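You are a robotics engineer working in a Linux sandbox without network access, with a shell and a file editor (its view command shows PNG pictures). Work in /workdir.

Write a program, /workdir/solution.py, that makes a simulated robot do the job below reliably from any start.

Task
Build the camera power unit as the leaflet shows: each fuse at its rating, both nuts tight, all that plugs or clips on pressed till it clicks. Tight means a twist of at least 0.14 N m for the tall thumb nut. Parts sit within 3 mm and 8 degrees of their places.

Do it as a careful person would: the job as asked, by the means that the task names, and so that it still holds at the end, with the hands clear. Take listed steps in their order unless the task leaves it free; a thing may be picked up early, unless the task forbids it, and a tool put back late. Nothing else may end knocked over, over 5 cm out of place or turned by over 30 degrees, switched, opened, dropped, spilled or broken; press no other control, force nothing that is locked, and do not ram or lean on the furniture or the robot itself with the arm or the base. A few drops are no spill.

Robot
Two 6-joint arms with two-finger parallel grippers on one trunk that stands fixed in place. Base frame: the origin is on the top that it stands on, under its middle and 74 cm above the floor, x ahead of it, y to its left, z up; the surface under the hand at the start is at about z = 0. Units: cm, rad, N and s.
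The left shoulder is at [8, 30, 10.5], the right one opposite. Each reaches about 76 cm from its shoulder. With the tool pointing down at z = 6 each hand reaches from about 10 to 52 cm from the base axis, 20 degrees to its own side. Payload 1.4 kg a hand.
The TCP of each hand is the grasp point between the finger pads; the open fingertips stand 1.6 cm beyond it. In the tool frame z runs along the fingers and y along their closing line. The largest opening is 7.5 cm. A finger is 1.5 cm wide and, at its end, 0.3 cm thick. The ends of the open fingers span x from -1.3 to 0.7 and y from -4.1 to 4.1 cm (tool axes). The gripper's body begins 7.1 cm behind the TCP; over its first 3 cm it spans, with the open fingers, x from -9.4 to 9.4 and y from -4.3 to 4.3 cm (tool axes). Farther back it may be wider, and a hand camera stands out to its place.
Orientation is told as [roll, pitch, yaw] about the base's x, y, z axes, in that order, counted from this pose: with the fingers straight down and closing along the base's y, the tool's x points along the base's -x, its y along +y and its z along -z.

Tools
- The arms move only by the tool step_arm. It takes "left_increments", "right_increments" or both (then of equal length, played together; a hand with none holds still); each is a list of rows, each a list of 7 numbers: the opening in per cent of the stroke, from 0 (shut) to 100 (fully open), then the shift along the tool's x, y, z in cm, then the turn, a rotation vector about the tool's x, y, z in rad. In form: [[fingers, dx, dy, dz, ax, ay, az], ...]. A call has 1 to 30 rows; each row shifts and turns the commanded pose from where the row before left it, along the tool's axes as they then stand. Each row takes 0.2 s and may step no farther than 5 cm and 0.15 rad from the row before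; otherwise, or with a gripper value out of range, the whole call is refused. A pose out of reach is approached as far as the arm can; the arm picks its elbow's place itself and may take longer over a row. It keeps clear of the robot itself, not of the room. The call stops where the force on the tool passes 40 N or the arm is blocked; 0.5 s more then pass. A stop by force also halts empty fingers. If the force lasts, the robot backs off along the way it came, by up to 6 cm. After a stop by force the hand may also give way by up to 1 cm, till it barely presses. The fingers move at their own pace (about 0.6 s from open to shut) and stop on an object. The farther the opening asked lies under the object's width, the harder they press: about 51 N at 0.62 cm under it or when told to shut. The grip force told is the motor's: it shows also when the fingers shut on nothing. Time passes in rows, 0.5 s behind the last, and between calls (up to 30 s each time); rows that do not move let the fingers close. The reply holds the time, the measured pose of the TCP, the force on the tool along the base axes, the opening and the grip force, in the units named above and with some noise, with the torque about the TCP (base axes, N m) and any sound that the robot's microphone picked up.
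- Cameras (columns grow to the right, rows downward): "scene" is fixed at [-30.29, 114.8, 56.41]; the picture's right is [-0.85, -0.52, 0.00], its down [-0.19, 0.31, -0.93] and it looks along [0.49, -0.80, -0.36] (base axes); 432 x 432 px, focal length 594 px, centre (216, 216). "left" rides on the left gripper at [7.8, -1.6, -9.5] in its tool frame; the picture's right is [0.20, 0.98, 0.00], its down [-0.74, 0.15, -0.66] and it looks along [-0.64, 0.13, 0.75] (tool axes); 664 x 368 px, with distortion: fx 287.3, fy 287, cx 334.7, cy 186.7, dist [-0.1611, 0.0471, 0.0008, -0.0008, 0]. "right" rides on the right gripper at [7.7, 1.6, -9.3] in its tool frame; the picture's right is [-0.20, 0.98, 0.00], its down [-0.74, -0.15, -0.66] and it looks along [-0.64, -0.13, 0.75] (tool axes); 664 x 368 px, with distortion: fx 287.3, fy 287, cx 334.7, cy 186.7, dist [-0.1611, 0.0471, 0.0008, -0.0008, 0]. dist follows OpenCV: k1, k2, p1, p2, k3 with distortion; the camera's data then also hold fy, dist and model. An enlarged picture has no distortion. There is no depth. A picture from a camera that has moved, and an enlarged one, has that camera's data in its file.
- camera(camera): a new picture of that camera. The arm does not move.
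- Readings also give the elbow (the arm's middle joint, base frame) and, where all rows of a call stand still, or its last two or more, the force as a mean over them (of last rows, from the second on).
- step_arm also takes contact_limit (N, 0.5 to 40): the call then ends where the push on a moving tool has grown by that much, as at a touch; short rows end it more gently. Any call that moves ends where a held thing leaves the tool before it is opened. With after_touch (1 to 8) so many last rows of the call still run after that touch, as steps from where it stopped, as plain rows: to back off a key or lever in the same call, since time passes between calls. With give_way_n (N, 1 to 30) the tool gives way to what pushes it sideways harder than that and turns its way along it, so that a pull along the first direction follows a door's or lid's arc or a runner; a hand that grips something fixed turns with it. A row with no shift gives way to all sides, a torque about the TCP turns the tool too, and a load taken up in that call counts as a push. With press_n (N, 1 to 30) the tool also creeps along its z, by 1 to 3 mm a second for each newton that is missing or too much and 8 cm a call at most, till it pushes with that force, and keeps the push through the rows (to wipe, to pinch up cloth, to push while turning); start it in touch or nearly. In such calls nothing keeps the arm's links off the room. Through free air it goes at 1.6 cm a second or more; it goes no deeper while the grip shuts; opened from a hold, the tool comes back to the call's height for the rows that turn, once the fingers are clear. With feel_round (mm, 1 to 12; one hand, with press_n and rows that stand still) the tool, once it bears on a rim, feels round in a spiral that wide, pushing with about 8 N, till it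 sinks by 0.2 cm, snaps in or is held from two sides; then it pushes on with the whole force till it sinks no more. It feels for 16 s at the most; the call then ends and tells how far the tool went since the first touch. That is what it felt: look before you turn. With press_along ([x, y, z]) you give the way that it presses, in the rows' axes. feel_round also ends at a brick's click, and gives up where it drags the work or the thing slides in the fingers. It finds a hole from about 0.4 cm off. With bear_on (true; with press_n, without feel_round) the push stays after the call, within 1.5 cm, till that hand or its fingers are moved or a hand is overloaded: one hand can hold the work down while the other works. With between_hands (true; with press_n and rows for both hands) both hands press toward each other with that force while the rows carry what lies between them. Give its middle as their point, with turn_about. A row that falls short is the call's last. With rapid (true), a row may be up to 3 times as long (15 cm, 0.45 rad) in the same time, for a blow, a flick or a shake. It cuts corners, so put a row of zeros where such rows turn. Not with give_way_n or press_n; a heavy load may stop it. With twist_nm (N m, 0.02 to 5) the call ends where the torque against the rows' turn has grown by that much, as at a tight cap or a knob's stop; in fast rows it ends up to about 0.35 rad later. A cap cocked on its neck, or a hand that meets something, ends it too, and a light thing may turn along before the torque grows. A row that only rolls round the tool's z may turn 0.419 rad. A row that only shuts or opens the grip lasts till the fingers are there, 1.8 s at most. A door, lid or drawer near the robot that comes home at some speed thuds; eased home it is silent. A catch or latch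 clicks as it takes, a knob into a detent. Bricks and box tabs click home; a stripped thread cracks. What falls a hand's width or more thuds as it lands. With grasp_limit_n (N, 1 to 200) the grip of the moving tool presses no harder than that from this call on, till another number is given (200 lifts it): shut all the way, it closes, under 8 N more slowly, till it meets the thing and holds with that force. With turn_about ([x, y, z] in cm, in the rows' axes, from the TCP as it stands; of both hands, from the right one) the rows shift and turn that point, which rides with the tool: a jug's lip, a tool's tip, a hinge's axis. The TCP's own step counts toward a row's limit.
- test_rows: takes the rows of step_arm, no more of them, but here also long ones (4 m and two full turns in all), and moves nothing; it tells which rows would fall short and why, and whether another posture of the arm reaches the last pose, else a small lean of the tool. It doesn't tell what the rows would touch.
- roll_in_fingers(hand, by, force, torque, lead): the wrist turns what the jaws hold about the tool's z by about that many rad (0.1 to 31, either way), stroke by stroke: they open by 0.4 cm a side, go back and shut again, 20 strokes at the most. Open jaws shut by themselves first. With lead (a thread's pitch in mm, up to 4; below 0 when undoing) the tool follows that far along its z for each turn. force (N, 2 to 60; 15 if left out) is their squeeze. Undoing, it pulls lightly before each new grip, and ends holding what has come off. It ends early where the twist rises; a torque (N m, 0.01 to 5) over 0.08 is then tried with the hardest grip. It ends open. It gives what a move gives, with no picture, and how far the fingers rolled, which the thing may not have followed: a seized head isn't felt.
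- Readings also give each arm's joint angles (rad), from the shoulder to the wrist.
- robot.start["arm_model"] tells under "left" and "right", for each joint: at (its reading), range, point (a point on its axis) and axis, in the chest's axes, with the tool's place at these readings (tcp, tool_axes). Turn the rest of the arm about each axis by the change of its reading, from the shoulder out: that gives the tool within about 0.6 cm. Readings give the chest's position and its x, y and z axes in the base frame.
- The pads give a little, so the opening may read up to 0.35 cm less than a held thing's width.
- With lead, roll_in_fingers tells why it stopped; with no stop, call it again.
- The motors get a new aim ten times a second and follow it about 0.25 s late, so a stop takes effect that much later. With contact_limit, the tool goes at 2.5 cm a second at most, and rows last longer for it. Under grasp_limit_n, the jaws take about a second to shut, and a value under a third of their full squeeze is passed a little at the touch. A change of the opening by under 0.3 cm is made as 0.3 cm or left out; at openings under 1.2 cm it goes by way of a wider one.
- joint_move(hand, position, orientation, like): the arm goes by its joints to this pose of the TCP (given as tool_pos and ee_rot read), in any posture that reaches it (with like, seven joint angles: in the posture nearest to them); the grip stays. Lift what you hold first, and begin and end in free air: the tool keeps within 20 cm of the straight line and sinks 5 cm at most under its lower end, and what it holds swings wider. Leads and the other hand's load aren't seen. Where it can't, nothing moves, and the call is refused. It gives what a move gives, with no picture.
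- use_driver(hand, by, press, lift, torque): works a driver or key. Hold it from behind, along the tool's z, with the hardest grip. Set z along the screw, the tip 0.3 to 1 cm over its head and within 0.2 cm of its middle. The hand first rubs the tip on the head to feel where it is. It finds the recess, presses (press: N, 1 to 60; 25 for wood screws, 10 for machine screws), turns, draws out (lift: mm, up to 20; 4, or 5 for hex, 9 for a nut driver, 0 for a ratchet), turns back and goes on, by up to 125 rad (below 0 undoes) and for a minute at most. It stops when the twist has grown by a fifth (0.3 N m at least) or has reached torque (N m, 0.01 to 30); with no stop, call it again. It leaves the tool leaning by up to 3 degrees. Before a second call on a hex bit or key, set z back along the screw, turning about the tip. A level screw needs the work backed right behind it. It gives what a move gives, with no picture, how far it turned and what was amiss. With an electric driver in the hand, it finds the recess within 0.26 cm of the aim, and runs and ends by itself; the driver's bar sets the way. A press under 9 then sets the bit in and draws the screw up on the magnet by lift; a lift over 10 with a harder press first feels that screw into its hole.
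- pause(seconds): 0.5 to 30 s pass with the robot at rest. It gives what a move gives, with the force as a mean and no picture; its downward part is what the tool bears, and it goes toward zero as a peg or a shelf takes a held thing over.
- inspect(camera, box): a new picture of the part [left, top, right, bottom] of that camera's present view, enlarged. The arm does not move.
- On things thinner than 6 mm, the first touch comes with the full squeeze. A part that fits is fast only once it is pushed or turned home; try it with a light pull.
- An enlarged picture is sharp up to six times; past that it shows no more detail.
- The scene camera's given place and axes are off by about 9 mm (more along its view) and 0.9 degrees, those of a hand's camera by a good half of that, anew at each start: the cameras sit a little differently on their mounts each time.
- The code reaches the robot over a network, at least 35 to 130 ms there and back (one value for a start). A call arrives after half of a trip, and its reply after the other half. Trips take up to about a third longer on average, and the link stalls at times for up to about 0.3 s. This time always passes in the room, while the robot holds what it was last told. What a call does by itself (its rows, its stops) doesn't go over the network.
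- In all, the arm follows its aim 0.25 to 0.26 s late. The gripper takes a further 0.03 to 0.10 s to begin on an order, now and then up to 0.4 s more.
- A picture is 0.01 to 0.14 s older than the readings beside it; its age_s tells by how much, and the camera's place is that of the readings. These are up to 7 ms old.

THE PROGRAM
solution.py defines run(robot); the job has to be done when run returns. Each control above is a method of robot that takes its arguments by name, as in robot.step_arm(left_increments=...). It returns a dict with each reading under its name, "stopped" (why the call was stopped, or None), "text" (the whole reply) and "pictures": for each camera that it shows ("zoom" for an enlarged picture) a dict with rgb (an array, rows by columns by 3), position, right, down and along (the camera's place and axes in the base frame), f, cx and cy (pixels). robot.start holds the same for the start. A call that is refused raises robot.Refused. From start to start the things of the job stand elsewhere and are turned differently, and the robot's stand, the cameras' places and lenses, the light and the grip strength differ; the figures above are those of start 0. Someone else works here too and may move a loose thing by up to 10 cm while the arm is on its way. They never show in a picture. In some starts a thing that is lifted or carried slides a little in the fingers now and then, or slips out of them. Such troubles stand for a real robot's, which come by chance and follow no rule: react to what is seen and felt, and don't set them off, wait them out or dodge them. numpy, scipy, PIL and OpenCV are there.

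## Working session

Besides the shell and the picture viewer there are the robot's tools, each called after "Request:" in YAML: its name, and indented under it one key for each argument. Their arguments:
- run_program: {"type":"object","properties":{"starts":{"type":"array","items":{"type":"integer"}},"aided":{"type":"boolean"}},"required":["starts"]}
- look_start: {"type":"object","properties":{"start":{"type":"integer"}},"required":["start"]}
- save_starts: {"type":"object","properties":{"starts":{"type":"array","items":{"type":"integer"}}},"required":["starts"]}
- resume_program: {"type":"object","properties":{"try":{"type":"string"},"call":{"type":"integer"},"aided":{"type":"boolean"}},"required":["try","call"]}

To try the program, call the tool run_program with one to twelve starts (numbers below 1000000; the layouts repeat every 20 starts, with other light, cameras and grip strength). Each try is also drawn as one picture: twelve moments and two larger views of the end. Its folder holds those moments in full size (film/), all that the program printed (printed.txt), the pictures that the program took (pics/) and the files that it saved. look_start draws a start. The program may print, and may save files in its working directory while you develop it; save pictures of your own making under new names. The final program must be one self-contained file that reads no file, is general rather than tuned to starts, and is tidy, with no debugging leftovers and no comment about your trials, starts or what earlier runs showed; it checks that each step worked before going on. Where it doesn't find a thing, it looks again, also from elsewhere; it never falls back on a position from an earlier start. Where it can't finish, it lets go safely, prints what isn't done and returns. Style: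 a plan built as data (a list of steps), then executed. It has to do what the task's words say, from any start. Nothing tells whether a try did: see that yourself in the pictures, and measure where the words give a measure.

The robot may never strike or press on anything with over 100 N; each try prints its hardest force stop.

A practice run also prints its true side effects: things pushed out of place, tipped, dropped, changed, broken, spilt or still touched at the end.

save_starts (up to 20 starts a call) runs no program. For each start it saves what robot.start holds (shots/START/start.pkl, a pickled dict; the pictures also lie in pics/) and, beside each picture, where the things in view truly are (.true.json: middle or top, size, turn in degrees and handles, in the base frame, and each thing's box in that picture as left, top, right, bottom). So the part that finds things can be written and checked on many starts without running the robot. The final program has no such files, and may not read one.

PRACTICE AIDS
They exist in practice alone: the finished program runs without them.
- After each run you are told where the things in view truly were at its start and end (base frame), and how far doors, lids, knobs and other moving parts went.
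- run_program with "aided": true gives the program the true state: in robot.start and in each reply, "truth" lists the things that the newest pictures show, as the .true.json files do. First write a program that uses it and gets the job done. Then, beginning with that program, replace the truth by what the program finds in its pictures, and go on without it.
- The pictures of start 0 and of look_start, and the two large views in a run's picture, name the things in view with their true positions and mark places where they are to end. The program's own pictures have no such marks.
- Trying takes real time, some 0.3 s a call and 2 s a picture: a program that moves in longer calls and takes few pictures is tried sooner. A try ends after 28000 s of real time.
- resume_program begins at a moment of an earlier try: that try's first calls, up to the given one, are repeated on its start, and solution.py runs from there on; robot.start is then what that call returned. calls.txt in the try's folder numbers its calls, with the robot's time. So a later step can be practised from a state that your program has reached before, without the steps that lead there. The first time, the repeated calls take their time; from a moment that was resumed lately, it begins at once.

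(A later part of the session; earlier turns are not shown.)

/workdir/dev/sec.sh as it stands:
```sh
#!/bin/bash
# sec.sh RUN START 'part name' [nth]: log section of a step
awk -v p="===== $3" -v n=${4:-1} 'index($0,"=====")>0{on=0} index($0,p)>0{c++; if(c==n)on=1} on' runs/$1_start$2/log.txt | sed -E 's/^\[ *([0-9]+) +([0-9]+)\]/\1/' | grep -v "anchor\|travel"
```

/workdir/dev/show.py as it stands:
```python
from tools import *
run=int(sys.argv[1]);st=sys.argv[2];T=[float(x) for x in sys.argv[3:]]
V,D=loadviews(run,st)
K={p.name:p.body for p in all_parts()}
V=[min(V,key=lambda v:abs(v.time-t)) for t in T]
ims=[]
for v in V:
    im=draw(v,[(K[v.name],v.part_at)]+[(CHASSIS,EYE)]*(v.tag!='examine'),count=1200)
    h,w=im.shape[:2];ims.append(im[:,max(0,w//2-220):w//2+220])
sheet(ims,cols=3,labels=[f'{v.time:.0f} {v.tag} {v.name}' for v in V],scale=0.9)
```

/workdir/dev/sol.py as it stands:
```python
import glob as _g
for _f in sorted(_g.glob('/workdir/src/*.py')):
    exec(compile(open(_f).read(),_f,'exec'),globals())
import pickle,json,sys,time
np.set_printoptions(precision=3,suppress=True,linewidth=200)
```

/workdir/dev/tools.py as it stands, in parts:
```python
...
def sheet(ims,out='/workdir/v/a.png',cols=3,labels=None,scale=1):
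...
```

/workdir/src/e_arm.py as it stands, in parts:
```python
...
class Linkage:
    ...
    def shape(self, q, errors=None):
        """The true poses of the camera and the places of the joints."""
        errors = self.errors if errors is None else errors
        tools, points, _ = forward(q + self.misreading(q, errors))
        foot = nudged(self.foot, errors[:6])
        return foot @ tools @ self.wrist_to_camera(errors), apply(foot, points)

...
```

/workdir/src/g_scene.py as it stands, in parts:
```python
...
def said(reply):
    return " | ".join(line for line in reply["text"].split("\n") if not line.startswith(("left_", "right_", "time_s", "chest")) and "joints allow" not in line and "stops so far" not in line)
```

View /workdir/v/a.png

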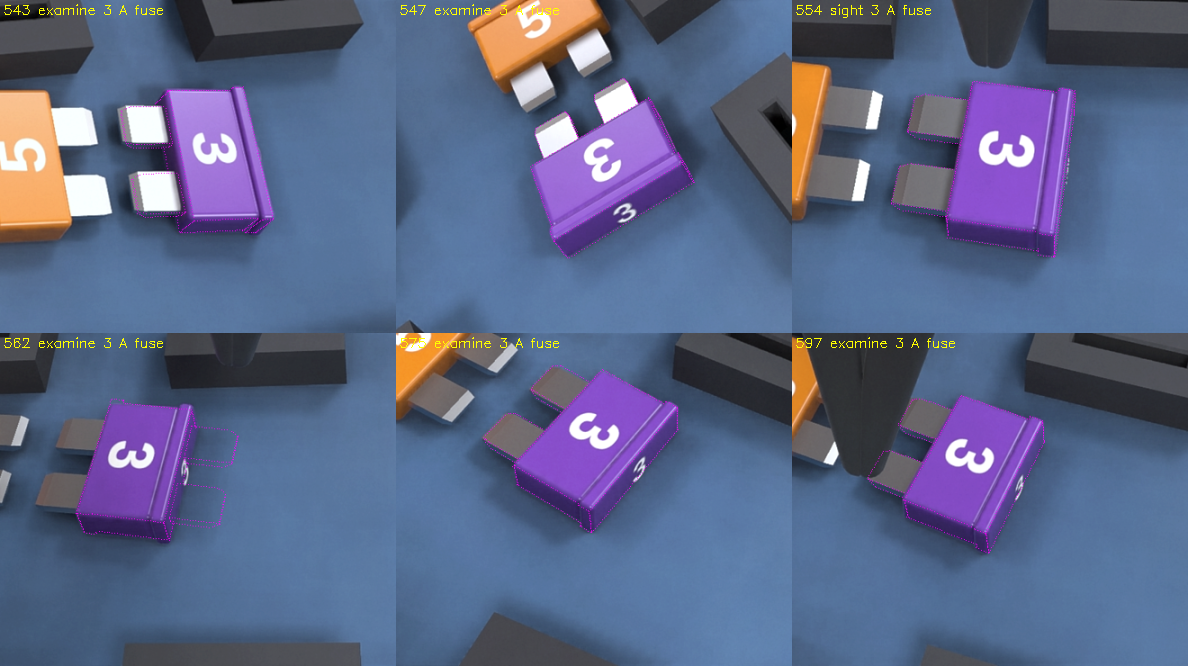

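```bash
cd /workdir; sed -n '/^class Relief/,$p' src/b_solid.py; cat src/f_move.py
```

```text
class Relief:
    """Heights over the bench, also widened by several margins, to test points for collisions."""

    CELL, CORNER, SHAPE = 0.1, np.array([-55.0, -70.0]), (1000, 1400)
    MARGINS = np.array([0, 0.1, 0.2, 0.3, 0.5, 0.8, 1.2, 1.8, 4.5])

    def __init__(self, scene, below=None):
        self.heights = np.zeros((len(self.MARGINS), *self.SHAPE), np.float16) if below is None else below.heights.copy()
        for body, at in scene:
            self.add(body, at)

    def cells(self, points):
        return np.clip((points[..., :2] - self.CORNER) / self.CELL + 0.5, 0, np.array(self.SHAPE) - 1).astype(int)

    def add(self, body, at):
        corners = apply(at, body.corners)
        low, high = self.cells(corners.min(0) - self.MARGINS[-1]), self.cells(corners.max(0) + self.MARGINS[-1]) + 1
        top = np.zeros(high - low, np.float32)
        for piece in (p for p in body.pieces if p.solid):
            corners = apply(at, piece.corners)
            a, b = self.cells(corners.min(0)), self.cells(corners.max(0)) + 1
            x, y = (self.CORNER[k] + self.CELL * np.arange(a[k], b[k]) for k in (0, 1))
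            upper, lower = np.full(b - a, corners[:, 2].max()), np.full(b - a, -np.inf)
            for nx, ny, nz, d in piece.planes @ inv(at):
                z = (0.4 * self.CELL * math.hypot(nx, ny) - d - nx * x[:, None] - ny * y) / (nz or 1e-9)
                upper, lower = (np.minimum(upper, z), lower) if nz >= 0 else (upper, np.maximum(lower, z))
            window = top[a[0] - low[0]:b[0] - low[0], a[1] - low[1]:b[1] - low[1]]
            np.maximum(window, np.where(upper >= lower, upper, 0), out=window)
        grown = 0
        for heights, margin in zip(self.heights, self.MARGINS):
            while grown < round(margin / self.CELL):
                top = cv2.dilate(top, cv2.getStructuringElement((cv2.MORPH_CROSS, cv2.MORPH_RECT)[grown % 2], (3, 3)))
                grown += 1
            window = heights[low[0]:high[0], low[1]:high[1]]
            window[:] = np.maximum(window, top)

    def height(self, points, level=0):
        cells = self.cells(points)
        return self.heights[level, cells[..., 0], cells[..., 1]].astype(np.float32)

    def clear(self, points, level):
        """Whether all points along the last axis keep the margin of their level; downward, half of it does."""
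        return (points[..., 2] - self.height(points, level) >= self.MARGINS[level] / 2).all(-1)

    def in_sight(self, eyes, points):
        way = unit(eyes - points)[..., None, :] * np.geomspace(0.6, 14, 14)[:, None]
        return self.clear(points[..., None, :] + way, 0)
STIFFNESS = np.array([80, 80, 80, 10, 10, 10]) * 100.0  # of the joints, in N cm per rad
UPPER_LINK, FORE_LINK, WRIST_LINK = (Body([prism(WHITE, rect(w, w), -3.5, length + 3.5)])
                                     for w, length in ((8, UPPER_ARM), (8, FOREARM), (8, WRIST)))


class Arm:
    """One arm with its hand and camera. Poses are true ones, in the frame of the bench."""

    def __init__(self, robot, scene, side):
        self.robot, self.scene, self.side, self.other = robot, scene, side, None
        start = robot.start
        model = start["arm_model"][side]
        self.foot = shift(np.array(start["chest position"]) + np.array(model["point"][0]) * (1, 1, 0))
        ranges = np.array(model["range"])[[0, 1, 3, 4, 5, 6]] - np.array([0, 0, 0, 0, math.pi / 2, 0])[:, None]
        ranges[0], ranges[2, 0] = (-2.3, 2.3), FOREARM_BEND + 0.2
        self.low, self.high = ranges.T
        self.clicks, self.opening, self.load, self.drift, self.gain = 0, 100.0, None, EYE, 1.0
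        self.take(start)
        self.aim, self.lead = forward(self.q)[0], np.zeros(6)
        self.lens = {key: start["pictures"][side][key] for key in ("f", "fy", "cx", "cy", "dist")}
        mount = inv(self.foot @ self.aim) @ camera_pose(start["pictures"][side])
        self.linkage = Linkage(shift(-31, -3, 0) @ self.foot, mount)
        slopes = np.stack(np.meshgrid(np.arange(-60, 60), np.arange(-30, 30), [40]), -1).reshape(-1, 3) / 40
        past_hand = np.isinf(hand(STROKE, False).cast(mount[:3, 3], unit(slopes) @ mount[:3, :3].T)[0])
        past_hand &= (np.abs(slopes[:, 0]) < 1.28) & (np.abs(slopes[:, 1]) < 0.68)
        self.window = cv2.erode(np.uint8(past_hand).reshape(60, 120), np.ones((7, 7))) > 0
        pixels = start["pictures"][side]["rgb"].reshape(-1, 3) + 1.0
        self.white = np.median(unit(pixels[pixels.min(1) > np.percentile(pixels.min(1), 80)]), 0)

    # ---- state

    def take(self, reply):
        read = pose(tool_turn(*reply[self.side + "_ee_rot"]), reply[self.side + "_tool_pos"])
        self.q, self.gap = backward(inv(self.foot) @ read), reply[self.side + "_finger_gap"]
        self.reply = reply
        self.clicks += bool(re.search("heard.*(snap|click)", reply["text"]))
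        if said(reply).strip(" |"):
            note("    said", self.side, said(reply)[:500])
        return reply

    @property
    def tool(self):
        return self.drift @ self.linkage.tools(self.q)

    @property
    def camera(self):
        return self.drift @ self.linkage.shape(self.q)[0]

    @property
    def point(self):
        """The point that matters, in the tool's frame: the foot of the load, or else the fingertips."""
        return self.load.at[:3, 3] if self.load else FINGERTIP

    @property
    def twist(self):
        """The torque against a clockwise turn about the vertical."""
        return self.reply[self.side + "_ft_torque"][2]

    def hand_solid(self, with_camera=True):
        return hand(round(max(self.gap, 0), 1), with_camera), self.tool

    def solids(self):
        joints = self.linkage.shape(self.q)[1]
        links = [(link, pose(turn_onto(Z, unit(b - a)), a))
                 for link, a, b in zip((UPPER_LINK, FORE_LINK, WRIST_LINK), joints[1:], joints[2:])]
        return [self.hand_solid(), *links, *self.carried()]

    def carried(self):
        return [(self.load.part.body, self.tool @ self.load.at)] if self.load else []

    # ---- where it can be

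    def reaches(self, q, margin=0.06):
        return ((q > self.low + margin) & (q < self.high - margin)).all(-1)

    def posture(self, tool, margin=0.03):
        """Joint angles for a tool pose; where a joint's range ends, the tool leans about its point instead."""
        q = self.linkage.joints(tool)
        for _ in range(0 if self.reaches(q, margin) else 4):
            near = self.linkage.tools(np.clip(q, self.low + margin, self.high - margin))
            q = self.linkage.joints(shift(apply(tool, self.point) - apply(near, self.point)) @ near)
        return np.clip(q, self.low + margin, self.high - margin)

    def link_points(self, joints):
        share = np.linspace(0.2, 1, 5)[:, None]
        return np.concatenate([joints[:, None, 2] * (1 - share) + joints[:, None, 3] * share, joints[:, None, 4]], 1)

    def free(self, q, room=2.0, ease=7, headroom=1.0):
        """For many joint angles: whether the arm and its load are clear of everything, by margins up to the level ease."""
        ok, relief = self.reaches(q, 0.02), self.scene.relief()
        cameras, joints = self.linkage.shape(q[ok])
        points, levels = hand_points(self.gap), np.maximum(HAND_LEVELS + 2, 6)
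        if self.load:
            points = np.vstack([points, apply(self.load.at, self.load.part.kind.points)])
            levels = np.r_[levels, np.full(len(points) - len(levels), 6)]
        points, links = carried(cameras @ inv(self.linkage.mount), points), self.link_points(joints)
        points[..., 2] -= np.broadcast_to(headroom, len(q))[ok, None]
        ease = np.broadcast_to(ease, len(q))[ok]
        clear = relief.clear(points, np.minimum(levels, ease[:, None]))
        points[..., 2] += np.broadcast_to(headroom, len(q))[ok, None]
        clear &= relief.clear(links, -1) & (points[..., 2].min(1) > self.scene.unknown * (ease > 6))
        ok[ok] = self.apart(clear, points, links, room, np.minimum(ease / 6, 1))
        return ok

    def apart(self, clear, points, links, room, share):
        """Of the postures that are clear, those that also keep away from the other arm."""
        for body, at in self.other.solids():
            for some, margin in ((points[:, ::3], room), (links, room + 4)):
                if clear.any():
                    gap = body.clearance(apply(inv(at), some[clear].reshape(-1, 3)), margin)
                    clear[clear] = gap.reshape(clear.sum(), -1).min(1) >= margin - room * (1 - share[clear])
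        return clear

    def stride(self, a, b):
        """Roughly how far the hand goes from one posture to another."""
        return np.linalg.norm((b - a) * (36, 34, 34, 26, 20, 13), axis=-1)

    def route(self, goal, room):
        """Postures that lead to the goal on straight, free lines; the margins shrink toward both ends."""
        def free(q):
            near = np.minimum(self.stride(q, start), self.stride(q, goal)) / squeeze
            return self.free(q, room, np.digitize(near, (0.5, 1.2, 2, 3, 4.5, 7, 10)), np.clip(near / 4 - 0.5, 0, 2 / squeeze))

        def open_way(a, b):
            q = np.linspace(a, b, int(self.stride(a, b) / 1.2) + 3)
            return free(q[np.minimum(self.stride(q, start), self.stride(q, goal)) > 0.5 * squeeze - 0.5]).all()

        start, squeeze = np.clip(self.q, self.low + 0.03, self.high - 0.03), 1.1
        if open_way(start, goal):
            return [goal]
        for width, scatter, squeeze in ((0.2, 0, 1.1), (0.3, 0.06, 1.1), (0.4, 0.15, 1.1), (0.5, 0.3, 1.1), (0.6, 0.5, 1.1),
                                        (0.2, 0.03, 2), (0.4, 0.15, 2), (0.6, 0.5, 2), (0.3, 0.1, 4), (0.6, 0.5, 4)):
            lift = RANDOM.uniform(0, 1.5 * width, (40, 1, 1)) * (0, -1, 0, 0, 0, 0)
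            share = RANDOM.uniform(0, 0.5, (40, 2, 1)) ** 2 * np.array([[2], [-2]]) + [[0], [1]]
            vias = start + (goal - start) * share + lift + RANDOM.normal(0, scatter, (40, 1, 6))
            vias = np.clip(vias, self.low + 0.05, self.high - 0.05)
            vias = vias[free(vias.reshape(-1, 6)).reshape(-1, 2).all(1)]
            for a, b in sorted(vias, key=lambda v: self.stride(start, v[0]) + self.stride(*v) + self.stride(v[1], goal)):
                if open_way(start, a) and open_way(b, goal) and open_way(a, b):
                    return [a, b, goal]
        raise Trouble(f"no free way for the {self.side} arm")

    # ---- moving

    def follow(self, aims, pace=4.9, **options):
        """Lead the motors' aim along straight lines through these poses, pace cm a row. True if nothing stopped it."""
        chain = [self.aim]
        for aim in aims:
            step = step_between(chain[-1], aim)
            chain += list(between(chain[-1], aim, int(max(norm(step[:3]) / pace, norm(step[3:]) / min(0.08 + pace / 50, 0.148))) + 1))
        rows = [[self.opening, *map(float, step_between(a, b))] for a, b in zip(chain, chain[1:])]
        for first in range(0, len(rows), 30):
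            try:
                reply = self.take(self.robot.step_arm(**{self.side + "_increments": rows[first:first + 30]}, **options))
            except self.robot.Refused as refusal:
                self.aim = chain[first]
                raise Trouble(f"a move was refused: {refusal}") from refusal
            if reply["stopped"] or "out of reach" in reply["text"]:
                self.aim = forward(self.q)[0]
                return False
        self.aim = chain[-1]
        return True

    def travel(self, goal, room=2.0):
        """Go through free air to these joint angles."""
        postures, here = [], backward(self.aim)
        for via in self.route(goal, room):
            fine = forward(np.linspace(here, via, 12))[0]
            most = np.abs(small_steps(np.linalg.inv(fine[:-1]) @ fine[1:])).max(0) * 11
            count = int(max(norm(most[:3]) / 4.2, norm(most[3:]) / 0.135, np.abs(via - here).max() / 0.15)) + 1
            shares = np.r_[np.arange(1, count), count - np.array([0.4, 0.1, 0])] / count
            postures += list(here + (via - here) * shares[:, None])
            here = via
        self.drift = EYE
        if not self.follow(forward(np.array(postures))[0]):
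            raise Trouble(f"the {self.side} arm was stopped on its way: {self.reply['stopped']}")
        self.aim = nudged(self.aim, 0.2 * step_between(self.aim, forward(self.q)[0]))
        self.lead = backward(self.aim) - self.q
        self.lead -= np.clip(0.7 * self.lead, -0.005, 0.005)

    def travel_to(self, tool, room=2.0):
        goal = self.posture(tool)
        miss = step_between(tool, self.linkage.tools(goal))
        if norm(miss[:3]) > 1.5 or norm(miss[3:]) > 0.2:
            raise Trouble(f"the {self.side} arm does not reach there")
        self.travel(goal, room)

    def give(self, q):
        """How far each joint gives for a newton with which the tool's point presses down."""
        read, points, axes = forward(q)
        return np.cross(axes, apply(read, self.point) - points) @ -Z / STIFFNESS

    def strength(self, tool=None):
        """The most force with which the tool's point can press down."""
        q = self.q if tool is None else self.linkage.joints(tool)
        give = self.give(q)
        room = np.clip(np.where(give > 0, self.high - q, q - self.low), 0.02, 0.36)
        return float((room / (np.abs(give) + 1e-9)).min())

    def aim_for(self, tool, force=0.0):
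        """The motors' aim that holds the tool at a pose while its point presses down with a force."""
        q = self.posture(inv(self.drift) @ tool)
        return forward(np.clip(q + self.lead + force * self.give(q), self.low + 0.004, self.high - 0.004))[0]

    def slide(self, *targets, pace=1.5):
        """Move the tool straight through free air, and learn by how much it trails its aim."""
        moved = self.follow([self.aim_for(target) for target in targets], pace)
        self.lead += np.clip(0.7 * (backward(self.aim) - self.q - self.lead), -0.012, 0.012)
        return moved

    def ease_to(self, target, within=0.06, tries=3, pace=0.7):
        """Slide until the readings show the tool at the target; its height counts for less."""
        for _ in range(tries):
            if not self.slide(target, pace=pace) or norm((apply(self.tool, self.point) - apply(target, self.point)) * (1, 1, 0.6)) < within:
                break

    def rise(self, by):
        self.slide(shift(by * way_out(self.tool)) @ self.tool)

    def open_to(self, gap, **options):
        self.opening = float(np.clip(gap / STROKE * 100, 0, 100))
        return self.follow([self.aim], **options)

    # ---- looking

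    def vantages(self, targets, near, far, count=3000):
        """Free postures that look down on some of the targets; their cameras and which targets each one sees."""
        rise, bearing = np.arcsin(RANDOM.uniform(0.55, 1, count)), RANDOM.uniform(0, 2 * math.pi, count)
        toward = -np.c_[np.cos(rise) * np.cos(bearing), np.cos(rise) * np.sin(bearing), np.sin(rise)]
        ray = unit(np.c_[RANDOM.uniform(-0.45, 0.45, count), RANDOM.uniform(-0.45, -0.15, count), np.ones(count)])

        def frames(z, hint):
            x = unit(np.cross(hint, z))
            return np.stack([x, np.cross(z, x), z], -1)

        turns = frames(toward, RANDOM.normal(size=(count, 3))) @ frames(ray, Y).transpose(0, 2, 1)
        aimed = targets[RANDOM.integers(len(targets), size=count)]
        cameras = poses(turns, aimed - toward * RANDOM.uniform(near, far, (count, 1)))
        q = self.linkage.joints(cameras @ inv(self.linkage.mount))
        keep = self.reaches(q, 0.1)
        keep[keep] = self.free(q[keep], 3.0)
        return q[keep], cameras[keep], self.sees(cameras[keep], targets)

    def sees(self, cameras, targets):
        local = carried(np.linalg.inv(cameras), targets)
        cells = np.clip(local[..., :2] / np.maximum(local[..., 2:], 1e-3) * 40 + (60, 30), 0, (119, 59)).astype(int)
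        seen = self.window[cells[..., 1], cells[..., 0]] & (local[..., 2] < 34)
        camera, target = np.nonzero(seen)
        seen[seen] = self.scene.relief().in_sight(cameras[camera, :3, 3], targets[target] + 0.3 * Z)
        return seen

    def look(self, target=None, radius=None):
        """The whole picture, or an enlarged one of a ball round the target."""
        if target is None:
            picture = self.robot.camera(camera=self.side)["pictures"][self.side]
        else:
            lens = self.lens
            matrix = np.array([[lens["f"], 0, lens["cx"]], [0, lens["fy"], lens["cy"]], [0, 0, 1]])
            local = apply(inv(self.camera), target)
            ball = local + radius * np.vstack([np.eye(3), -np.eye(3)])
            pixels = cv2.projectPoints(ball, np.zeros(3), np.zeros(3), matrix, np.array(lens["dist"], float))[0][:, 0]
            half = np.array([332, 184]) * np.clip(np.ptp(pixels, axis=0).max() / 368, 1 / 6, 1)
            middle = np.clip(pixels.mean(0), half, (664, 368) - half)
            box = [int(x) for x in np.r_[middle - half, middle + half]]
            picture = self.robot.inspect(camera=self.side, box=box)["pictures"]["zoom"]
        self.q = backward(inv(self.foot) @ camera_pose(picture) @ inv(self.linkage.given_mount))
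        view = View(picture, self.camera, self.gain * self.white.mean() / self.white)
        view.arm, view.q, view.own = self, self.q, [self.hand_solid(False), *self.other.solids()]
        self.expose(view)
        return view

    def expose(self, view):
        """Bring a view to the brightness of the models, and learn the camera's colour cast from what is grey."""
        pixels = RANDOM.uniform(0, view.size - 1, (500, 2))
        pixels = pixels[view.holds(pixels)]
        _, normal, colour, which = cast([(BENCH, EYE), (TABLE, EYE), (SCENERY, EYE), *self.scene.solids(), *view.own, *self.carried()],
                                        view.eye, view.rays(pixels))
        seen, known = view.colours(pixels) + 1, (which >= 0) & (which < 2) & (normal[:, 2] > 0.9)
        grey = known & (np.ptp(colour, axis=1) < 6) & (colour[:, 0] > 150) & (seen.max(1) < 250)
        if grey.sum() > 40 and view.f < 1.05 * self.lens["f"]:
            tint = np.clip(np.median(seen[grey] / seen[grey].mean(1, keepdims=True), 0) ** 0.5, 0.96, 1.04)
            self.white, view.rgb = self.white * tint, view.rgb / np.float32(tint)
        if known.sum() > 20:
            gain = np.float32(np.percentile(colour[known].sum(1) / seen[known].sum(1), 40))
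            self.gain, view.rgb = self.gain * math.sqrt(gain), view.rgb * gain

    def anchor(self, view):
        """Find the bench in a view, and so where its camera truly stands. True if it was found."""
        spread, around = self.linkage.camera_spread(view.q) * 4, [(TABLE, EYE), *self.scene.solids(), *self.carried()]
        tries = [fit([view], BENCH, EYE, spread * share, around, 500) for share in (1, 0.3)]
        found = max(tries, key=lambda f: f.support)
        note("anchor", self.side, round(found.support, 2), found.count, step_between(view.at, inv(found.at) @ view.at))
        if found.support < 0.27 or found.count < 80:
            return False
        view.moved(inv(found.at))
        self.linkage.learn(view.q, view.at, found.spread)
        self.drift = view.at @ inv(self.linkage.shape(view.q)[0])
        return True

    def find_fingers(self):
        """See where the camera sits with respect to the fingers. True if they were found."""
        view = self.look(apply(self.tool, -0.5 * Z), 3.2)
        body, mount = Body(finger_pieces(self.gap, FINGER[:3])), self.linkage.mount
        view.at, view.own = mount, []
        spread = spread_of(EYE, 0.15, 0.015) + adjoint(mount) @ self.linkage.spread[18:, 18:] @ adjoint(mount).T
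        found = max((fit([view], body, EYE, spread) for _ in range(4)), key=lambda f: f.support)
        note("fingers", self.side, round(found.support, 2), step_between(EYE, found.at))
        if found.support > 0.3:
            self.linkage.seen_mount = inv(found.at) @ mount
        return found.support > 0.3
```

```bash
cd /workdir; cat > dev/brief.sh <<'E'
#!/bin/bash
/workdir/dev/sec.sh "$@" | grep -v "suspect\|line up\| bear \|at part\|said.*heard: snap" | sed -E 's/\(([-0-9.]+)\)/\1/g; s/ -0\. / 0 /g; s/ 0\. / 0 /g; s/0\.([0-9])/.\1/g' | cut -c1-${W:-130}
E
chmod +x dev/brief.sh; dev/brief.sh 023 218 "2 A fuse" | head -50; echo; dev/brief.sh 023 200 "2 A fuse" | head -60
```

```text
596 ===== 2 A fuse call 448
604 examine 2 A fuse [1.86, 1.29, 1.22] [2.18, .98, .95] 1.21 .0
604 OFF examine [ .1 -.16 -.24] tilt 88
604 plan 2 A fuse (8.85, ['left', 'left'])
614 sight 2 A fuse .51 294 [ .01 -.04 -.06] [ .03 -.01 .01]
618 gripped 1.8 1.87 5.6
619 in hand 2 A fuse .47 232 [ .12 -.03 -.28] [-.02 .06 0 ] gap 1.8
619 OFF hand [-.04 .42 .09] tilt 88
627 in hand 2 A fuse .23 258 [ .38 -.05 .13] [-.01 .38 -.03] gap 1.78
627 OFF hand [-.12 -.38 -.26] tilt 90
632 said left left hand out of reach, approached as far as the arm can: row 1 (row 1: the arm can't take that pose from this postu
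633 sight 2 A fuse .03 334 [ .05 -.03 0 ] [-.01 0 -.09]
633 OFF sight [ .07 -.8 2.36] tilt 88
633 left at [-2.36 .24 .23 .1 -.03 .01] seated False
637 examine 2 A fuse [1.9, 1.26, 1.22] [1.97, 1.52, 1.32] .46 .0
637 OFF examine [-.09 .17 -.28] tilt 88
637 plan 2 A fuse (4.05, ['left'])
649 sight 2 A fuse .36 449 [ 0 .02 -.31] [-.04 -.01 -.01]
649 OFF sight [-.02 -.04 -.31] tilt 88
653 gripped 1.78 1.87 51.0
654 in hand 2 A fuse .38 381 [ .12 -.01 -.03] [ 0 .1 -.02] gap 1.78
661 in hand 2 A fuse .28 53 [.01 0 0. ] [ 0 0. -0.] gap 1.78
663 in hand 2 A fuse .38 55 [-0. -.03 0 ] [ 0 0 0.] gap 1.78
665 in hand 2 A fuse .28 70 [-0. -.01 0 ] [-0. 0 0.] gap 1.78
666 in hand 2 A fuse .25 67 [0. .01 0 ] [-0. 0 0.] gap 1.78
674 in hand 2 A fuse .23 72 [-0. 0 -0.] [-0. 0 0.] gap 1.78
674 stands at [ .18 .14 .86 0 0 -.01]
676 in hand 2 A fuse .48 53 [.62 .02 .19] [ .01 .14 -.01] gap 1.78
676 OFF hand [ .07 .09 -.57] tilt 7
679 in hand 2 A fuse .37 369 [-.65 .01 -.14] [-.01 -.17 .01] gap 1.78
679 OFF hand [ .35 .2 -.04] tilt 17
681 in hand 2 A fuse .31 53 [-0. 0 -0.] [-0. 0 0.] gap 1.78
683 in hand 2 A fuse .27 54 [-0. -.02 0 ] [ 0 0 0.] gap 1.78
698 in hand 2 A fuse .0 0 [ 0 0 -0.] [0. 0 0.] gap 1.78
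698 stands at [-.02 .74 .44 .02 0 -.01]
701 in hand 2 A fuse .26 85 [ .01 -.01 .01] [-0. 0 0.] gap 1.78
703 in hand 2 A fuse .26 87 [-0. 0 0.] [-0. 0 -0.] gap 1.78
704 in hand 2 A fuse .23 83 [-0. 0 0.] [-0. 0 0.] gap 1.78
720 in hand 2 A fuse .0 0 [ 0 0 -0.] [ 0 0 -0.] gap 1.78
720 stands at [-.16 .44 .6 .01 .01 0 ]
722 PRINT 2 A fuse: it does not go in
729 in hand 2 A fuse .32 390 [-.02 .01 .03] [-0. -.04 -.01] gap 1.78
734 sight 2 A fuse .55 484 [-.02 -.18 -.15] [-.06 -.05 0 ]
734 left at [-.25 .01 .13 0 .03 .06] seated False
736 examine 2 A fuse [1.82, 1.55, 1.42] [1.44, 1.19, .97] .25 .0
736 OFF examine [ .1 -.08 -.38] tilt 88
736 shove 2 A fuse [-3. 3.32 .82] .17 [-.48 -1.32 0 ] False left
744 sight 2 A fuse .29 219 [ .07 -.01 -.1 ] [-.01 0 -.02]
744 OFF sight [ .17 -.08 -.48] tilt 88
750 shoved [-.19 .02 .14 0 -0. 0 ] [2.4, 1.5, 2.4]

1543 ===== 2 A fuse call 939
1543 plan 2 A fuse (6.86, ['left', 'left'])
1552 sight 2 A fuse .6 391 [ .13 -.05 -.1 ] [-.01 .04 .01]
1557 gripped 1.78 1.87 51.2
1558 in hand 2 A fuse .36 343 [ .01 -.01 .09] [-.02 .01 0 ] gap 1.78
1563 in hand 2 A fuse .35 346 [-0. .01 .01] [-.01 .01 0 ] gap 1.78
1568 sight 2 A fuse .4 379 [-.21 -.17 .05] [-.03 .03 -.01]
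1568 left at [ .03 -.11 .26 0 -.04 -.02] seated False
1568 plan 2 A fuse (4.29, ['right'])
1580 sight 2 A fuse .52 279 [ .04 0 -.05] [-.01 0 -.01]
1583 gripped 1.78 1.87 51.0
1584 in hand 2 A fuse .39 253 [ .16 .02 -.22] [.02 .04 0 ] gap 1.78
1584 OFF hand [-.02 -.38 .02] tilt 88
1591 in hand 2 A fuse .5 249 [-.02 .02 .06] [-.02 0 -0. ] gap 1.78
1593 in hand 2 A fuse .53 248 [-.04 .01 .03] [-.01 -.01 -.01] gap 1.78
1595 in hand 2 A fuse .58 254 [-.02 -.01 .03] [-0. 0 -0.] gap 1.78
1596 in hand 2 A fuse .6 252 [-.01 0 .02] [-0. 0 -0.] gap 1.78
1608 said right stopped in row 3 (right hand): the arm was blocked (hand on something outside); the commanded pose is now the meas
1610 in hand 2 A fuse .56 244 [ .01 0 .02] [-0. .01 0 ] gap 1.78
1610 OFF hand [-.31 -.03 -.1 ] tilt 1
1610 stands at [-.18 .33 -.08 .02 -.01 0 ]
1614 sight 2 A fuse .08 295 [-.11 .22 -.05] [ .02 -.06 0 ]
1614 OFF sight [-3.7 .09 1.03] tilt 180
1614 left at [-.01 .21 -.15 -.01 .02 0 ] seated False
1624 examine 2 A fuse [.6, .57, .55] [.69, .62, .53] .07 .0
1624 OFF examine [-3.9 .46 1.16] tilt 180
1628 examine 2 A fuse [.44, .36, -.05] [.55, .54, .4, -.05] .01 .0
1628 OFF examine [-4. .04 1.35] tilt 180
1653 examine 2 A fuse [.57, .56, .55] [.99, .87, .83, .71] .12 .0
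1653 OFF examine [ 6.15 -1.04 .09] tilt 180
1658 examine 2 A fuse [.78, .74, .72] [.71, .56, .48, -.09] .15 .0
1658 OFF examine [ 5.99 -1.22 .07] tilt 180
1663 examine 2 A fuse [.79, .78, .72] [.59, .58, .54, .53] .01 .0
1663 OFF examine [ 5.71 -1.58 -.48] tilt 180
1669 examine 2 A fuse [.71, .65, .63] [.73, .65, .57, .46] .08 .0
1669 OFF examine [ 5.91 -.75 1.4 ] tilt 180
1674 examine 2 A fuse [1.36, 1.31, 1.24] [.94, .75, .75, .63] .19 .0
1674 OFF examine [16.83 15.85 -1.73] tilt 180
1680 examine 2 A fuse [1.2, 1.19, 1.06] [.88, .79, .77, .66] .09 .0
1680 OFF examine [16.53 16.06 -1.5 ] tilt 180
1686 examine 2 A fuse [.91, .91, .9] [.91, .62, .55, .44] .29 .0
1686 OFF examine [16.05 16.02 -1.04] tilt 180
1695 examine 2 A fuse [1.0, .98, .89] [.84, .8, .67, .67] .04 .0
1695 OFF examine [16.03 15.79 -.75] tilt 180
1700 examine 2 A fuse [.79, .71, .7] [.96, .9, .87] .06 .0
1700 OFF examine [15.22 4.47 -.83] tilt 180
1707 examine 2 A fuse [.87, .83, .78] [.83, .81, .77, .68] .02 .0
1707 OFF examine [14.99 3.86 -1.62] tilt 180
1711 examine 2 A fuse [1.02, 1.0, .97] [.72, .6, .55, .53] .12 .0
1711 OFF examine [14.95 3.67 -1.68] tilt 180
1718 examine 2 A fuse [.84, .83, .8] [.74, .71, .51, .39] .03 .0
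1718 OFF examine [15.06 3.68 -1.7 ] tilt 180
1802 examine 2 A fuse [1.38, 1.37, 1.37] [1.03, 1.0, .94] .02 .0
1802 OFF examine [16.99 15.51 -1.58] tilt 180
1809 examine 2 A fuse [.97, .93, .89] [.89, .86, .82, .81] .03 .0
1809 OFF examine [17.28 15.15 -1.24] tilt 180
1814 examine 2 A fuse [.92, .87, .84] [.88, .86, .72, .68] .02 .0
1814 OFF examine [16.91 15.61 -1.81] tilt 180
1820 examine 2 A fuse [.96, .95, .92] [.84, .78, .68, .68] .07 .0
1820 OFF examine [16.33 15.36 -.34] tilt 180
```

```bash
cd /workdir/dev; dev=1; ./sec.sh 023 200 "2 A fuse" | awk '$1>1590 && $1<1616' | cut -c1-190 | grep -v "in hand"; ./sec.sh 023 218 "2 A fuse" | awk '$1>655 && $1<700' | cut -c1-150| grep -v "in hand"; rm -f ../v/*.png; python3 show.py 23 218 619 627 654 661 666 674 676 683 701
```

```text
awk: fatal: cannot open file `runs/023_start200/log.txt' for reading: No such file or directory
awk: fatal: cannot open file `runs/023_start218/log.txt' for reading: No such file or directory
```

View /workdir/v/a.png

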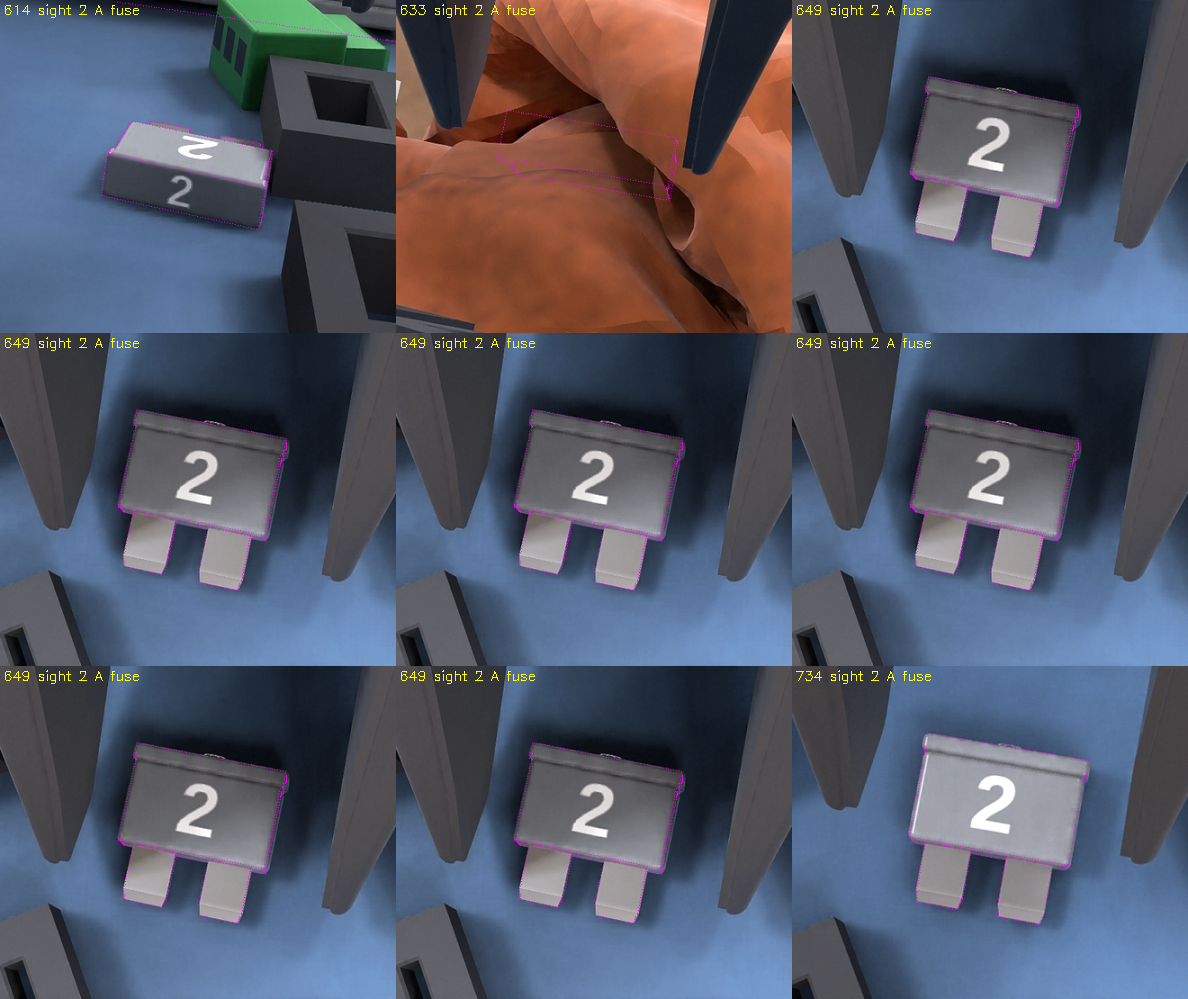

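```bash
cd /workdir; sed -i 's#runs/\$1#/workdir/runs/$1#' dev/sec.sh; dev/sec.sh 023 200 "2 A fuse" | awk '$1>1590 && $1<1616' | cut -c1-170 | grep -v "in hand"; echo; dev/sec.sh 023 218 "2 A fuse" | awk '$1>655 && $1<700' | cut -c1-130| grep -v "in hand"; ls runs/023_start218/pics | wc -l;  ls runs/023_start218/pics | tail -3; awk '$2>652 && $2<690' runs/023_start218/calls.txt | grep inspect | tr '\n' ';'
```

```text
1591 line up 0.3 417 [-0.01 -0.02 -0.01] miss [0.04 0.12 1.59] [-0. 0.01 -0.01]
1593 line up 0.31 403 [ 0.07 -0.04 0.04] miss [-0.01 0.11 0.83] [-0.02 0.01 0. ]
1595 line up 0.31 406 [ 0.01 -0.02 0. ] miss [-0.02 0.11 0.78] [-0.01 0. 0. ]
1596 line up 0.32 412 [ 0.02 -0. 0.01] miss [-0.01 0.12 0.89] [0. 0. 0.]
1598 bear 0.04 0 0.0 -> [-0.05 -0.18 0.66 -0.01 0. 0. ] [-1.3, 0.8, 1.2]
1600 bear 0.16 0 0.3 -> [-0.24 -0.01 0.61 -0.01 0.01 -0.01] [-3.1, -9.2, -0.4]
1603 bear 0.11 0 0.55 -> [-0.16 -0.23 0.61 -0.01 0.02 -0. ] [1.0, 5.3, 1.7]
1605 bear 0.51 14 0.0 -> [ 0.03 0.37 -0.35 0.02 -0.02 0. ] [0.6, -0.6, 11.0]
1607 bear -0.45 22 0.0 -> [ 0.09 0.49 -0.61 0.02 -0.02 0.01] [-0.5, -2.7, 20.7]
1608 said right stopped in row 3 (right hand): the arm was blocked (hand on something outside); the commanded pose is now the measured one
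1608 bear -0.71 25 0.0 -> [-0.7 0.49 0.67 0.01 0.04 -0.01] [0.5, 0.2, 0.5]
1610 bear 0.67 2 0.0 -> [-0.07 0.44 -0.1 0.02 -0.02 0. ] [1.5, -0.3, 1.3]
1610 OFF hand [-0.31 -0.03 -0.1 ] tilt 1
1610 stands at [-0.18 0.33 -0.08 0.02 -0.01 0. ]
1612 bear 0.09 2 0.0 -> [-0.11 0.43 -0.1 0.01 -0.03 -0. ] [2.2, 0.0, 2.5]
1614 sight 2 A fuse 0.08 295 [-0.11 0.22 -0.05] [ 0.02 -0.06 0. ]
1614 OFF sight [-3.7 0.09 1.03] tilt 180
1614 left at [-0.01 0.21 -0.15 -0.01 0.02 -0. ] seated False

661 line up 0.44 31 [ 0.01 -0. -0.02] miss [-0.22 0.15 0.69] [0. 0.01 0.01]
663 line up 0.36 33 [ 0. -0. -0.01] miss [-0.04 -0.21 0.81] [-0.01 0. -0. ]
665 line up 0.44 33 [-0. 0. 0.] miss [-0.07 -0.22 0.86] [-0. -0. -0.]
666 line up 0.44 34 [ 0. -0. -0.01] miss [-0.03 -0.04 0.9 ] [-0. -0. -0.]
668 bear 0.05 0 0.0 -> [-0.03 0.2 0.91 0. 0. -0.01] [-1.2, 0.6, 6.3]
671 bear 0.4 0 0.3 -> [-0.01 0.13 1.03 0.01 0.01 -0. ] [-2.1, 2.6, 2.9]
673 bear 0.4 0 0.55 -> [-0.03 0.21 1.03 0.01 0.01 -0. ] [-1.7, 1.1, 8.1]
674 bear 1.03 2 0.0 -> [ 0.14 0.15 0.89 0. -0. -0.01] [0.4, -0.3, 0.1]
674 stands at [ 0.18 0.14 0.86 0. -0. -0.01]
676 OFF hand [ 0.07 0.09 -0.57] tilt 7
676 line up 0.47 35 [-0.01 -0. 0.02] miss [-0.38 0.33 0.23] [ 0. 0.15 -0. ]
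679 OFF hand [ 0.35 0.2 -0.04] tilt 17
679 line up 0.33 337 [ 0.03 -0. -0.12] miss [-0.23 -0.96 3.31] [-0.01 -0.18 -0.03]
681 line up 0.47 28 [-0.03 0. 0.09] miss [0.26 0.69 0.66] [ 0. -0.02 0.03]
683 line up 0.38 29 [-0.01 0. 0.02] miss [0.13 0.36 0.65] [ 0.01 -0.01 0.01]
684 bear -0.2 0 0.0 -> [-0.02 0.01 0.55 -0. 0.01 -0. ] [-2.7, 4.3, 5.3]
687 bear 0.05 0 0.3 -> [-0.06 0.05 0.6 0. 0.01 -0. ] [-1.4, 2.4, 3.7]
690 bear 0.1 0 0.55 -> [-0.11 0.56 0.64 0.03 0.01 -0.01] [0.2, -0.4, 1.1]
692 bear 0.54 14 0.0 -> [ 0.2 0.52 0.32 0.01 -0.01 -0.02] [-1.4, 1.7, 13.9]
693 bear 0.22 22 0.0 -> [ 0.35 0.24 -0.39 -0.01 -0.03 -0.02] [-0.9, 0.4, 22.3]
695 bear -0.49 28 0.0 -> [ 0.42 0.22 -0.52 -0.02 -0.03 -0.02] [-2.2, 4.3, 30.8]
696 bear -0.62 29 0.0 -> [ 0.42 0.18 -0.57 -0.03 -0.03 -0.03] [-2.3, 5.1, 31.5]
698 bear -0.57 2 0.0 -> [-0.08 0.73 0.42 0.02 0. -0.01] [-0.1, -2.0, 6.2]
698 stands at [-0.02 0.74 0.44 0.02 0. -0.01]
870
998_left.png
999_zoom.json
999_zoom.png
487 654.0 s inspect;491 661.4 s inspect;494 663.1 s inspect;497 664.7 s inspect;500 666.4 s inspect;505 674.5 s inspect;508 676.5 s inspect;511 678.8 s inspect;514 681.1 s inspect;517 682.7 s inspect;
```

```bash
cd /workdir/dev; cat > pics.py <<'E'
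# pics.py RUN START t1 t2 ... : the run's own pictures nearest to these sim times (zoom unless time is negative)
from tools import *
import glob
d=f'/workdir/runs/{int(sys.argv[1]):03d}_start{sys.argv[2]}'
calls=[l.split() for l in open(d+'/calls.txt')]
calls=[(int(c[0]),float(c[1]),c[3]) for c in calls if len(c)>3 and c[3] in('inspect','camera')]
files=sorted(glob.glob(d+'/pics/*.png'),key=lambda f:int(f.split('/')[-1].split('_')[0]))
files=[f for f in files if not f.split('/')[-1].startswith('000')]
byno={int(f.split('/')[-1].split('_')[0]):f for f in files}
ims=[];L=[]
for t in map(float,sys.argv[3:]):
    k=min((i for i,c in enumerate(calls) if (c[2]=='inspect')==(t>0)),key=lambda i:abs(calls[i][1]-abs(t)))
    f=byno.get(calls[k][0]) or files[k]
    im=cv2.imread(f)[::-1,::-1,::-1];h,w=im.shape[:2]
    ims.append(np.ascontiguousarray(im[:,max(0,w//2-220):w//2+220] if t>0 else cv2.resize(im,None,fx=.66,fy=.66)));L.append(f'{calls[k][1]:.0f} {f.split("/")[-1]}')
sheet(ims,cols=3,labels=L,scale=0.85)
E
ls ../runs/023_start218/pics | grep -E "^(48[0-9]|49[0-9])_.*png" | tr '\n' ' '; rm -f ../v/*.png; python3 pics.py 23 218 654 661 666 674 676 679
```

```text
489_zoom.png 493_left.png 494_zoom.png 497_left.png 498_zoom.png 
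```

View /workdir/v/a.png

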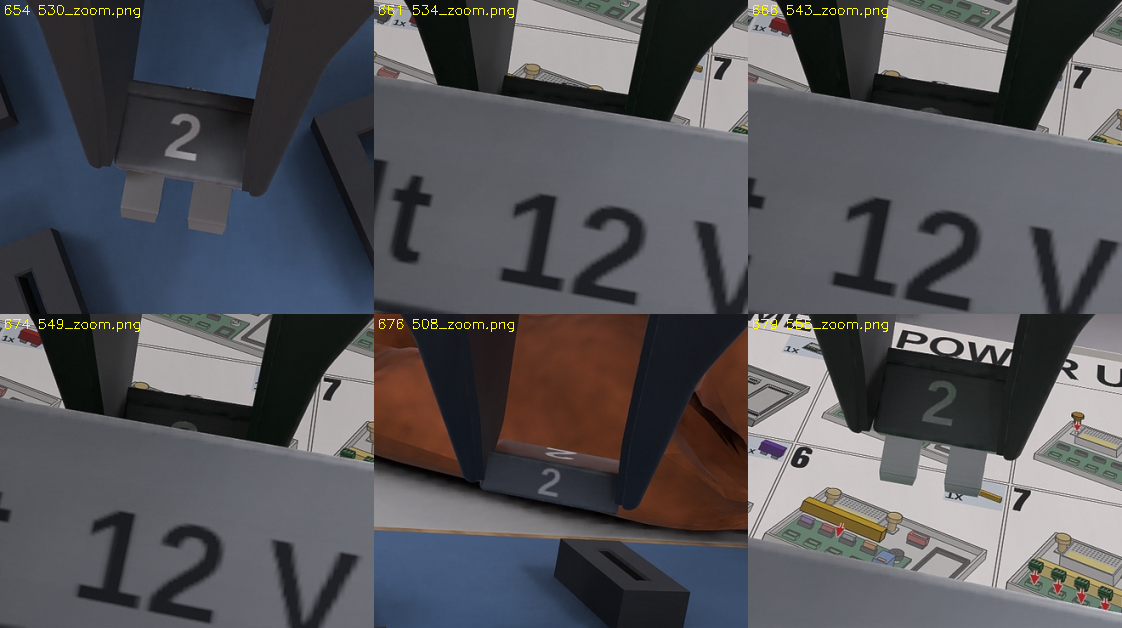

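```bash
cd /workdir; for s in 200 201 203 209 211 218 219; do grep -E "PRINT|stopped|out of reach" runs/023_start$s/log.txt | sed -E 's/^\[ *([0-9]+) +([0-9]+)\]/\1/; s/PRINT //; s/said (left|right) //; s/stopped in row [0-9]+ \((left|right) hand\)/STOP/' | cut -c1-75 | awk -v s=$s '{t=$1;$1=""; if($0==p){n++}else{if(p)print s,t0,p,(n>1?"x"n:""); p=$0;n=1;t0=t}} END{print s,t0,p,(n>1?"x"n:"")}'; done
```

```text
200 474  STOP: the torque grew by the amount asked; the commanded pose is now th x2
200 781  relay: it does not lie where it was seen 
200 898  relay: it does not go in 
200 1027  STOP: the arm was blocked; the commanded pose is now the measured one 
200 1116  buzzer: there is no room to grip it or to shove it x2
200 1277  STOP: the force on the tool changed by as much as was asked; the comma 
200 1540  heard: snap | STOP: the arm was blocked; the commanded pose is now the 
200 1608  STOP: the arm was blocked (hand on something outside); the commanded p 
200 2147  fuse guard: no free way for the right arm x8
201 165  left hand out of reach, approached as far as the arm can: row 20 (row 2 
201 196  left hand out of reach, approached as far as the arm can: row 15 (row 1 
201 648  STOP: the arm was blocked; the commanded pose is now the measured one 
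201 652  heard: snap | STOP: the arm was blocked; the commanded pose is now the 
201 846  STOP: the arm was blocked; the commanded pose is now the measured one 
201 873  2 A fuse: it does not click 
201 889  2 A fuse: it does not lie where it was seen 
201 918  STOP: the force on the tool changed by as much as was asked; the comman 
201 1196  STOP: the force on the tool passed its limit at 42 N (the readings are 
201 1199  STOP: the force on the tool passed its limit at 44 N (the readings are 
201 1201  fuse guard: it does not click 
201 1240  fuse guard: the grip missed it 
201 1760  battery clip: the left arm does not reach there 
201 1797  left hand out of reach, approached as far as the arm can: row 20 (row 
201 1798  left hand out of reach, approached as far as the arm can: row 1 (row 1 
201 1811  left hand out of reach, approached as far as the arm can: row 6 (row 6 
201 1819  left hand out of reach, approached as far as the arm can: row 4 (row 4 
201 1820  left hand out of reach, approached as far as the arm can: row 1 (row 1 x3
201 1891  right hand out of reach, approached as far as the arm can: row 21 (row 
201 1895  right hand out of reach, approached as far as the arm can: row 19 (row 
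201 2080  battery clip: it does not lie where it was seen 
201 2135  left hand out of reach, approached as far as the arm can: row 8 (row 8 x2
201 2149  left hand out of reach, approached as far as the arm can: row 10 (row 
203 644  10 A fuse: the grip missed it 
203 729  10 A fuse: it does not click 
203 762  heard: snap | STOP: the force on the tool passed its limit at 44 N (the 
203 952  fuse guard: it does not click 
209 782  STOP: the force on the tool passed its limit at 42 N (the readings are 
209 784  buzzer: it does not click 
209 1158  2 A fuse: the grip missed it 
209 1206  2 A fuse: it does not lie where it was seen x2
209 1896  right hand out of reach, approached as far as the arm can: row 13 (row 
209 1896  fuse guard: the right arm was stopped on its way: None 
209 1897  right hand out of reach, approached as far as the arm can: row 1 (row 
211 365  relay: it does not click x2
211 1068  STOP: the force on the tool passed its limit at 40 N (the readings are 
211 1232  fuse guard: no free way for the left arm x2
211 1299  fuse guard: no free way for the right arm 
211 1573  left hand out of reach, approached as far as the arm can: row 8 (row 8 
211 1573  terminal block: the left arm was stopped on its way: None 
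218 301  heard: snap | STOP: the force on the tool passed its limit at 40 N (the 
218 632  left hand out of reach, approached as far as the arm can: row 1 (row 1: 
218 722  2 A fuse: it does not go in 
218 862  STOP: the arm was blocked; the commanded pose is now the measured one 
218 1405  terminal block: it does not go in 
218 1776  heard: snap | STOP: the arm was blocked; the commanded pose is now the 
219 314  thumb nut: it does not go in 
219 572  STOP: the force on the tool passed its limit at 40 N (the readings are 
219 574  relay: it does not click 
219 695  tamper contact: it does not lie where it was seen 
219 818  3 A fuse: it does not click 
219 849  heard: snap | STOP: the force on the tool passed its limit at 40 N (the 
219 871  STOP: the force on the tool changed by as much as was asked; the comman x2
219 1258  STOP: the arm was blocked (hand on something outside); the commanded p 
219 1258  2 A fuse: no free way for the right arm 
219 1383  2 A fuse: it does not go in 
219 1542  5 A fuse: no free way for the right arm 
219 1616  fuse guard: no free way for the right arm 
219 1637  fuse guard: it does not lie where it was seen 
219 1804  terminal block: it does not lie where it was seen 
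219 1913  right hand out of reach, approached as far as the arm can: row 4 (row 
219 1914  right hand out of reach, approached as far as the arm can: row 1 (row 
219 1981  terminal block: it does not lie where it was seen x2
219 2083  right hand out of reach, approached as far as the arm can: row 3 (row 
```

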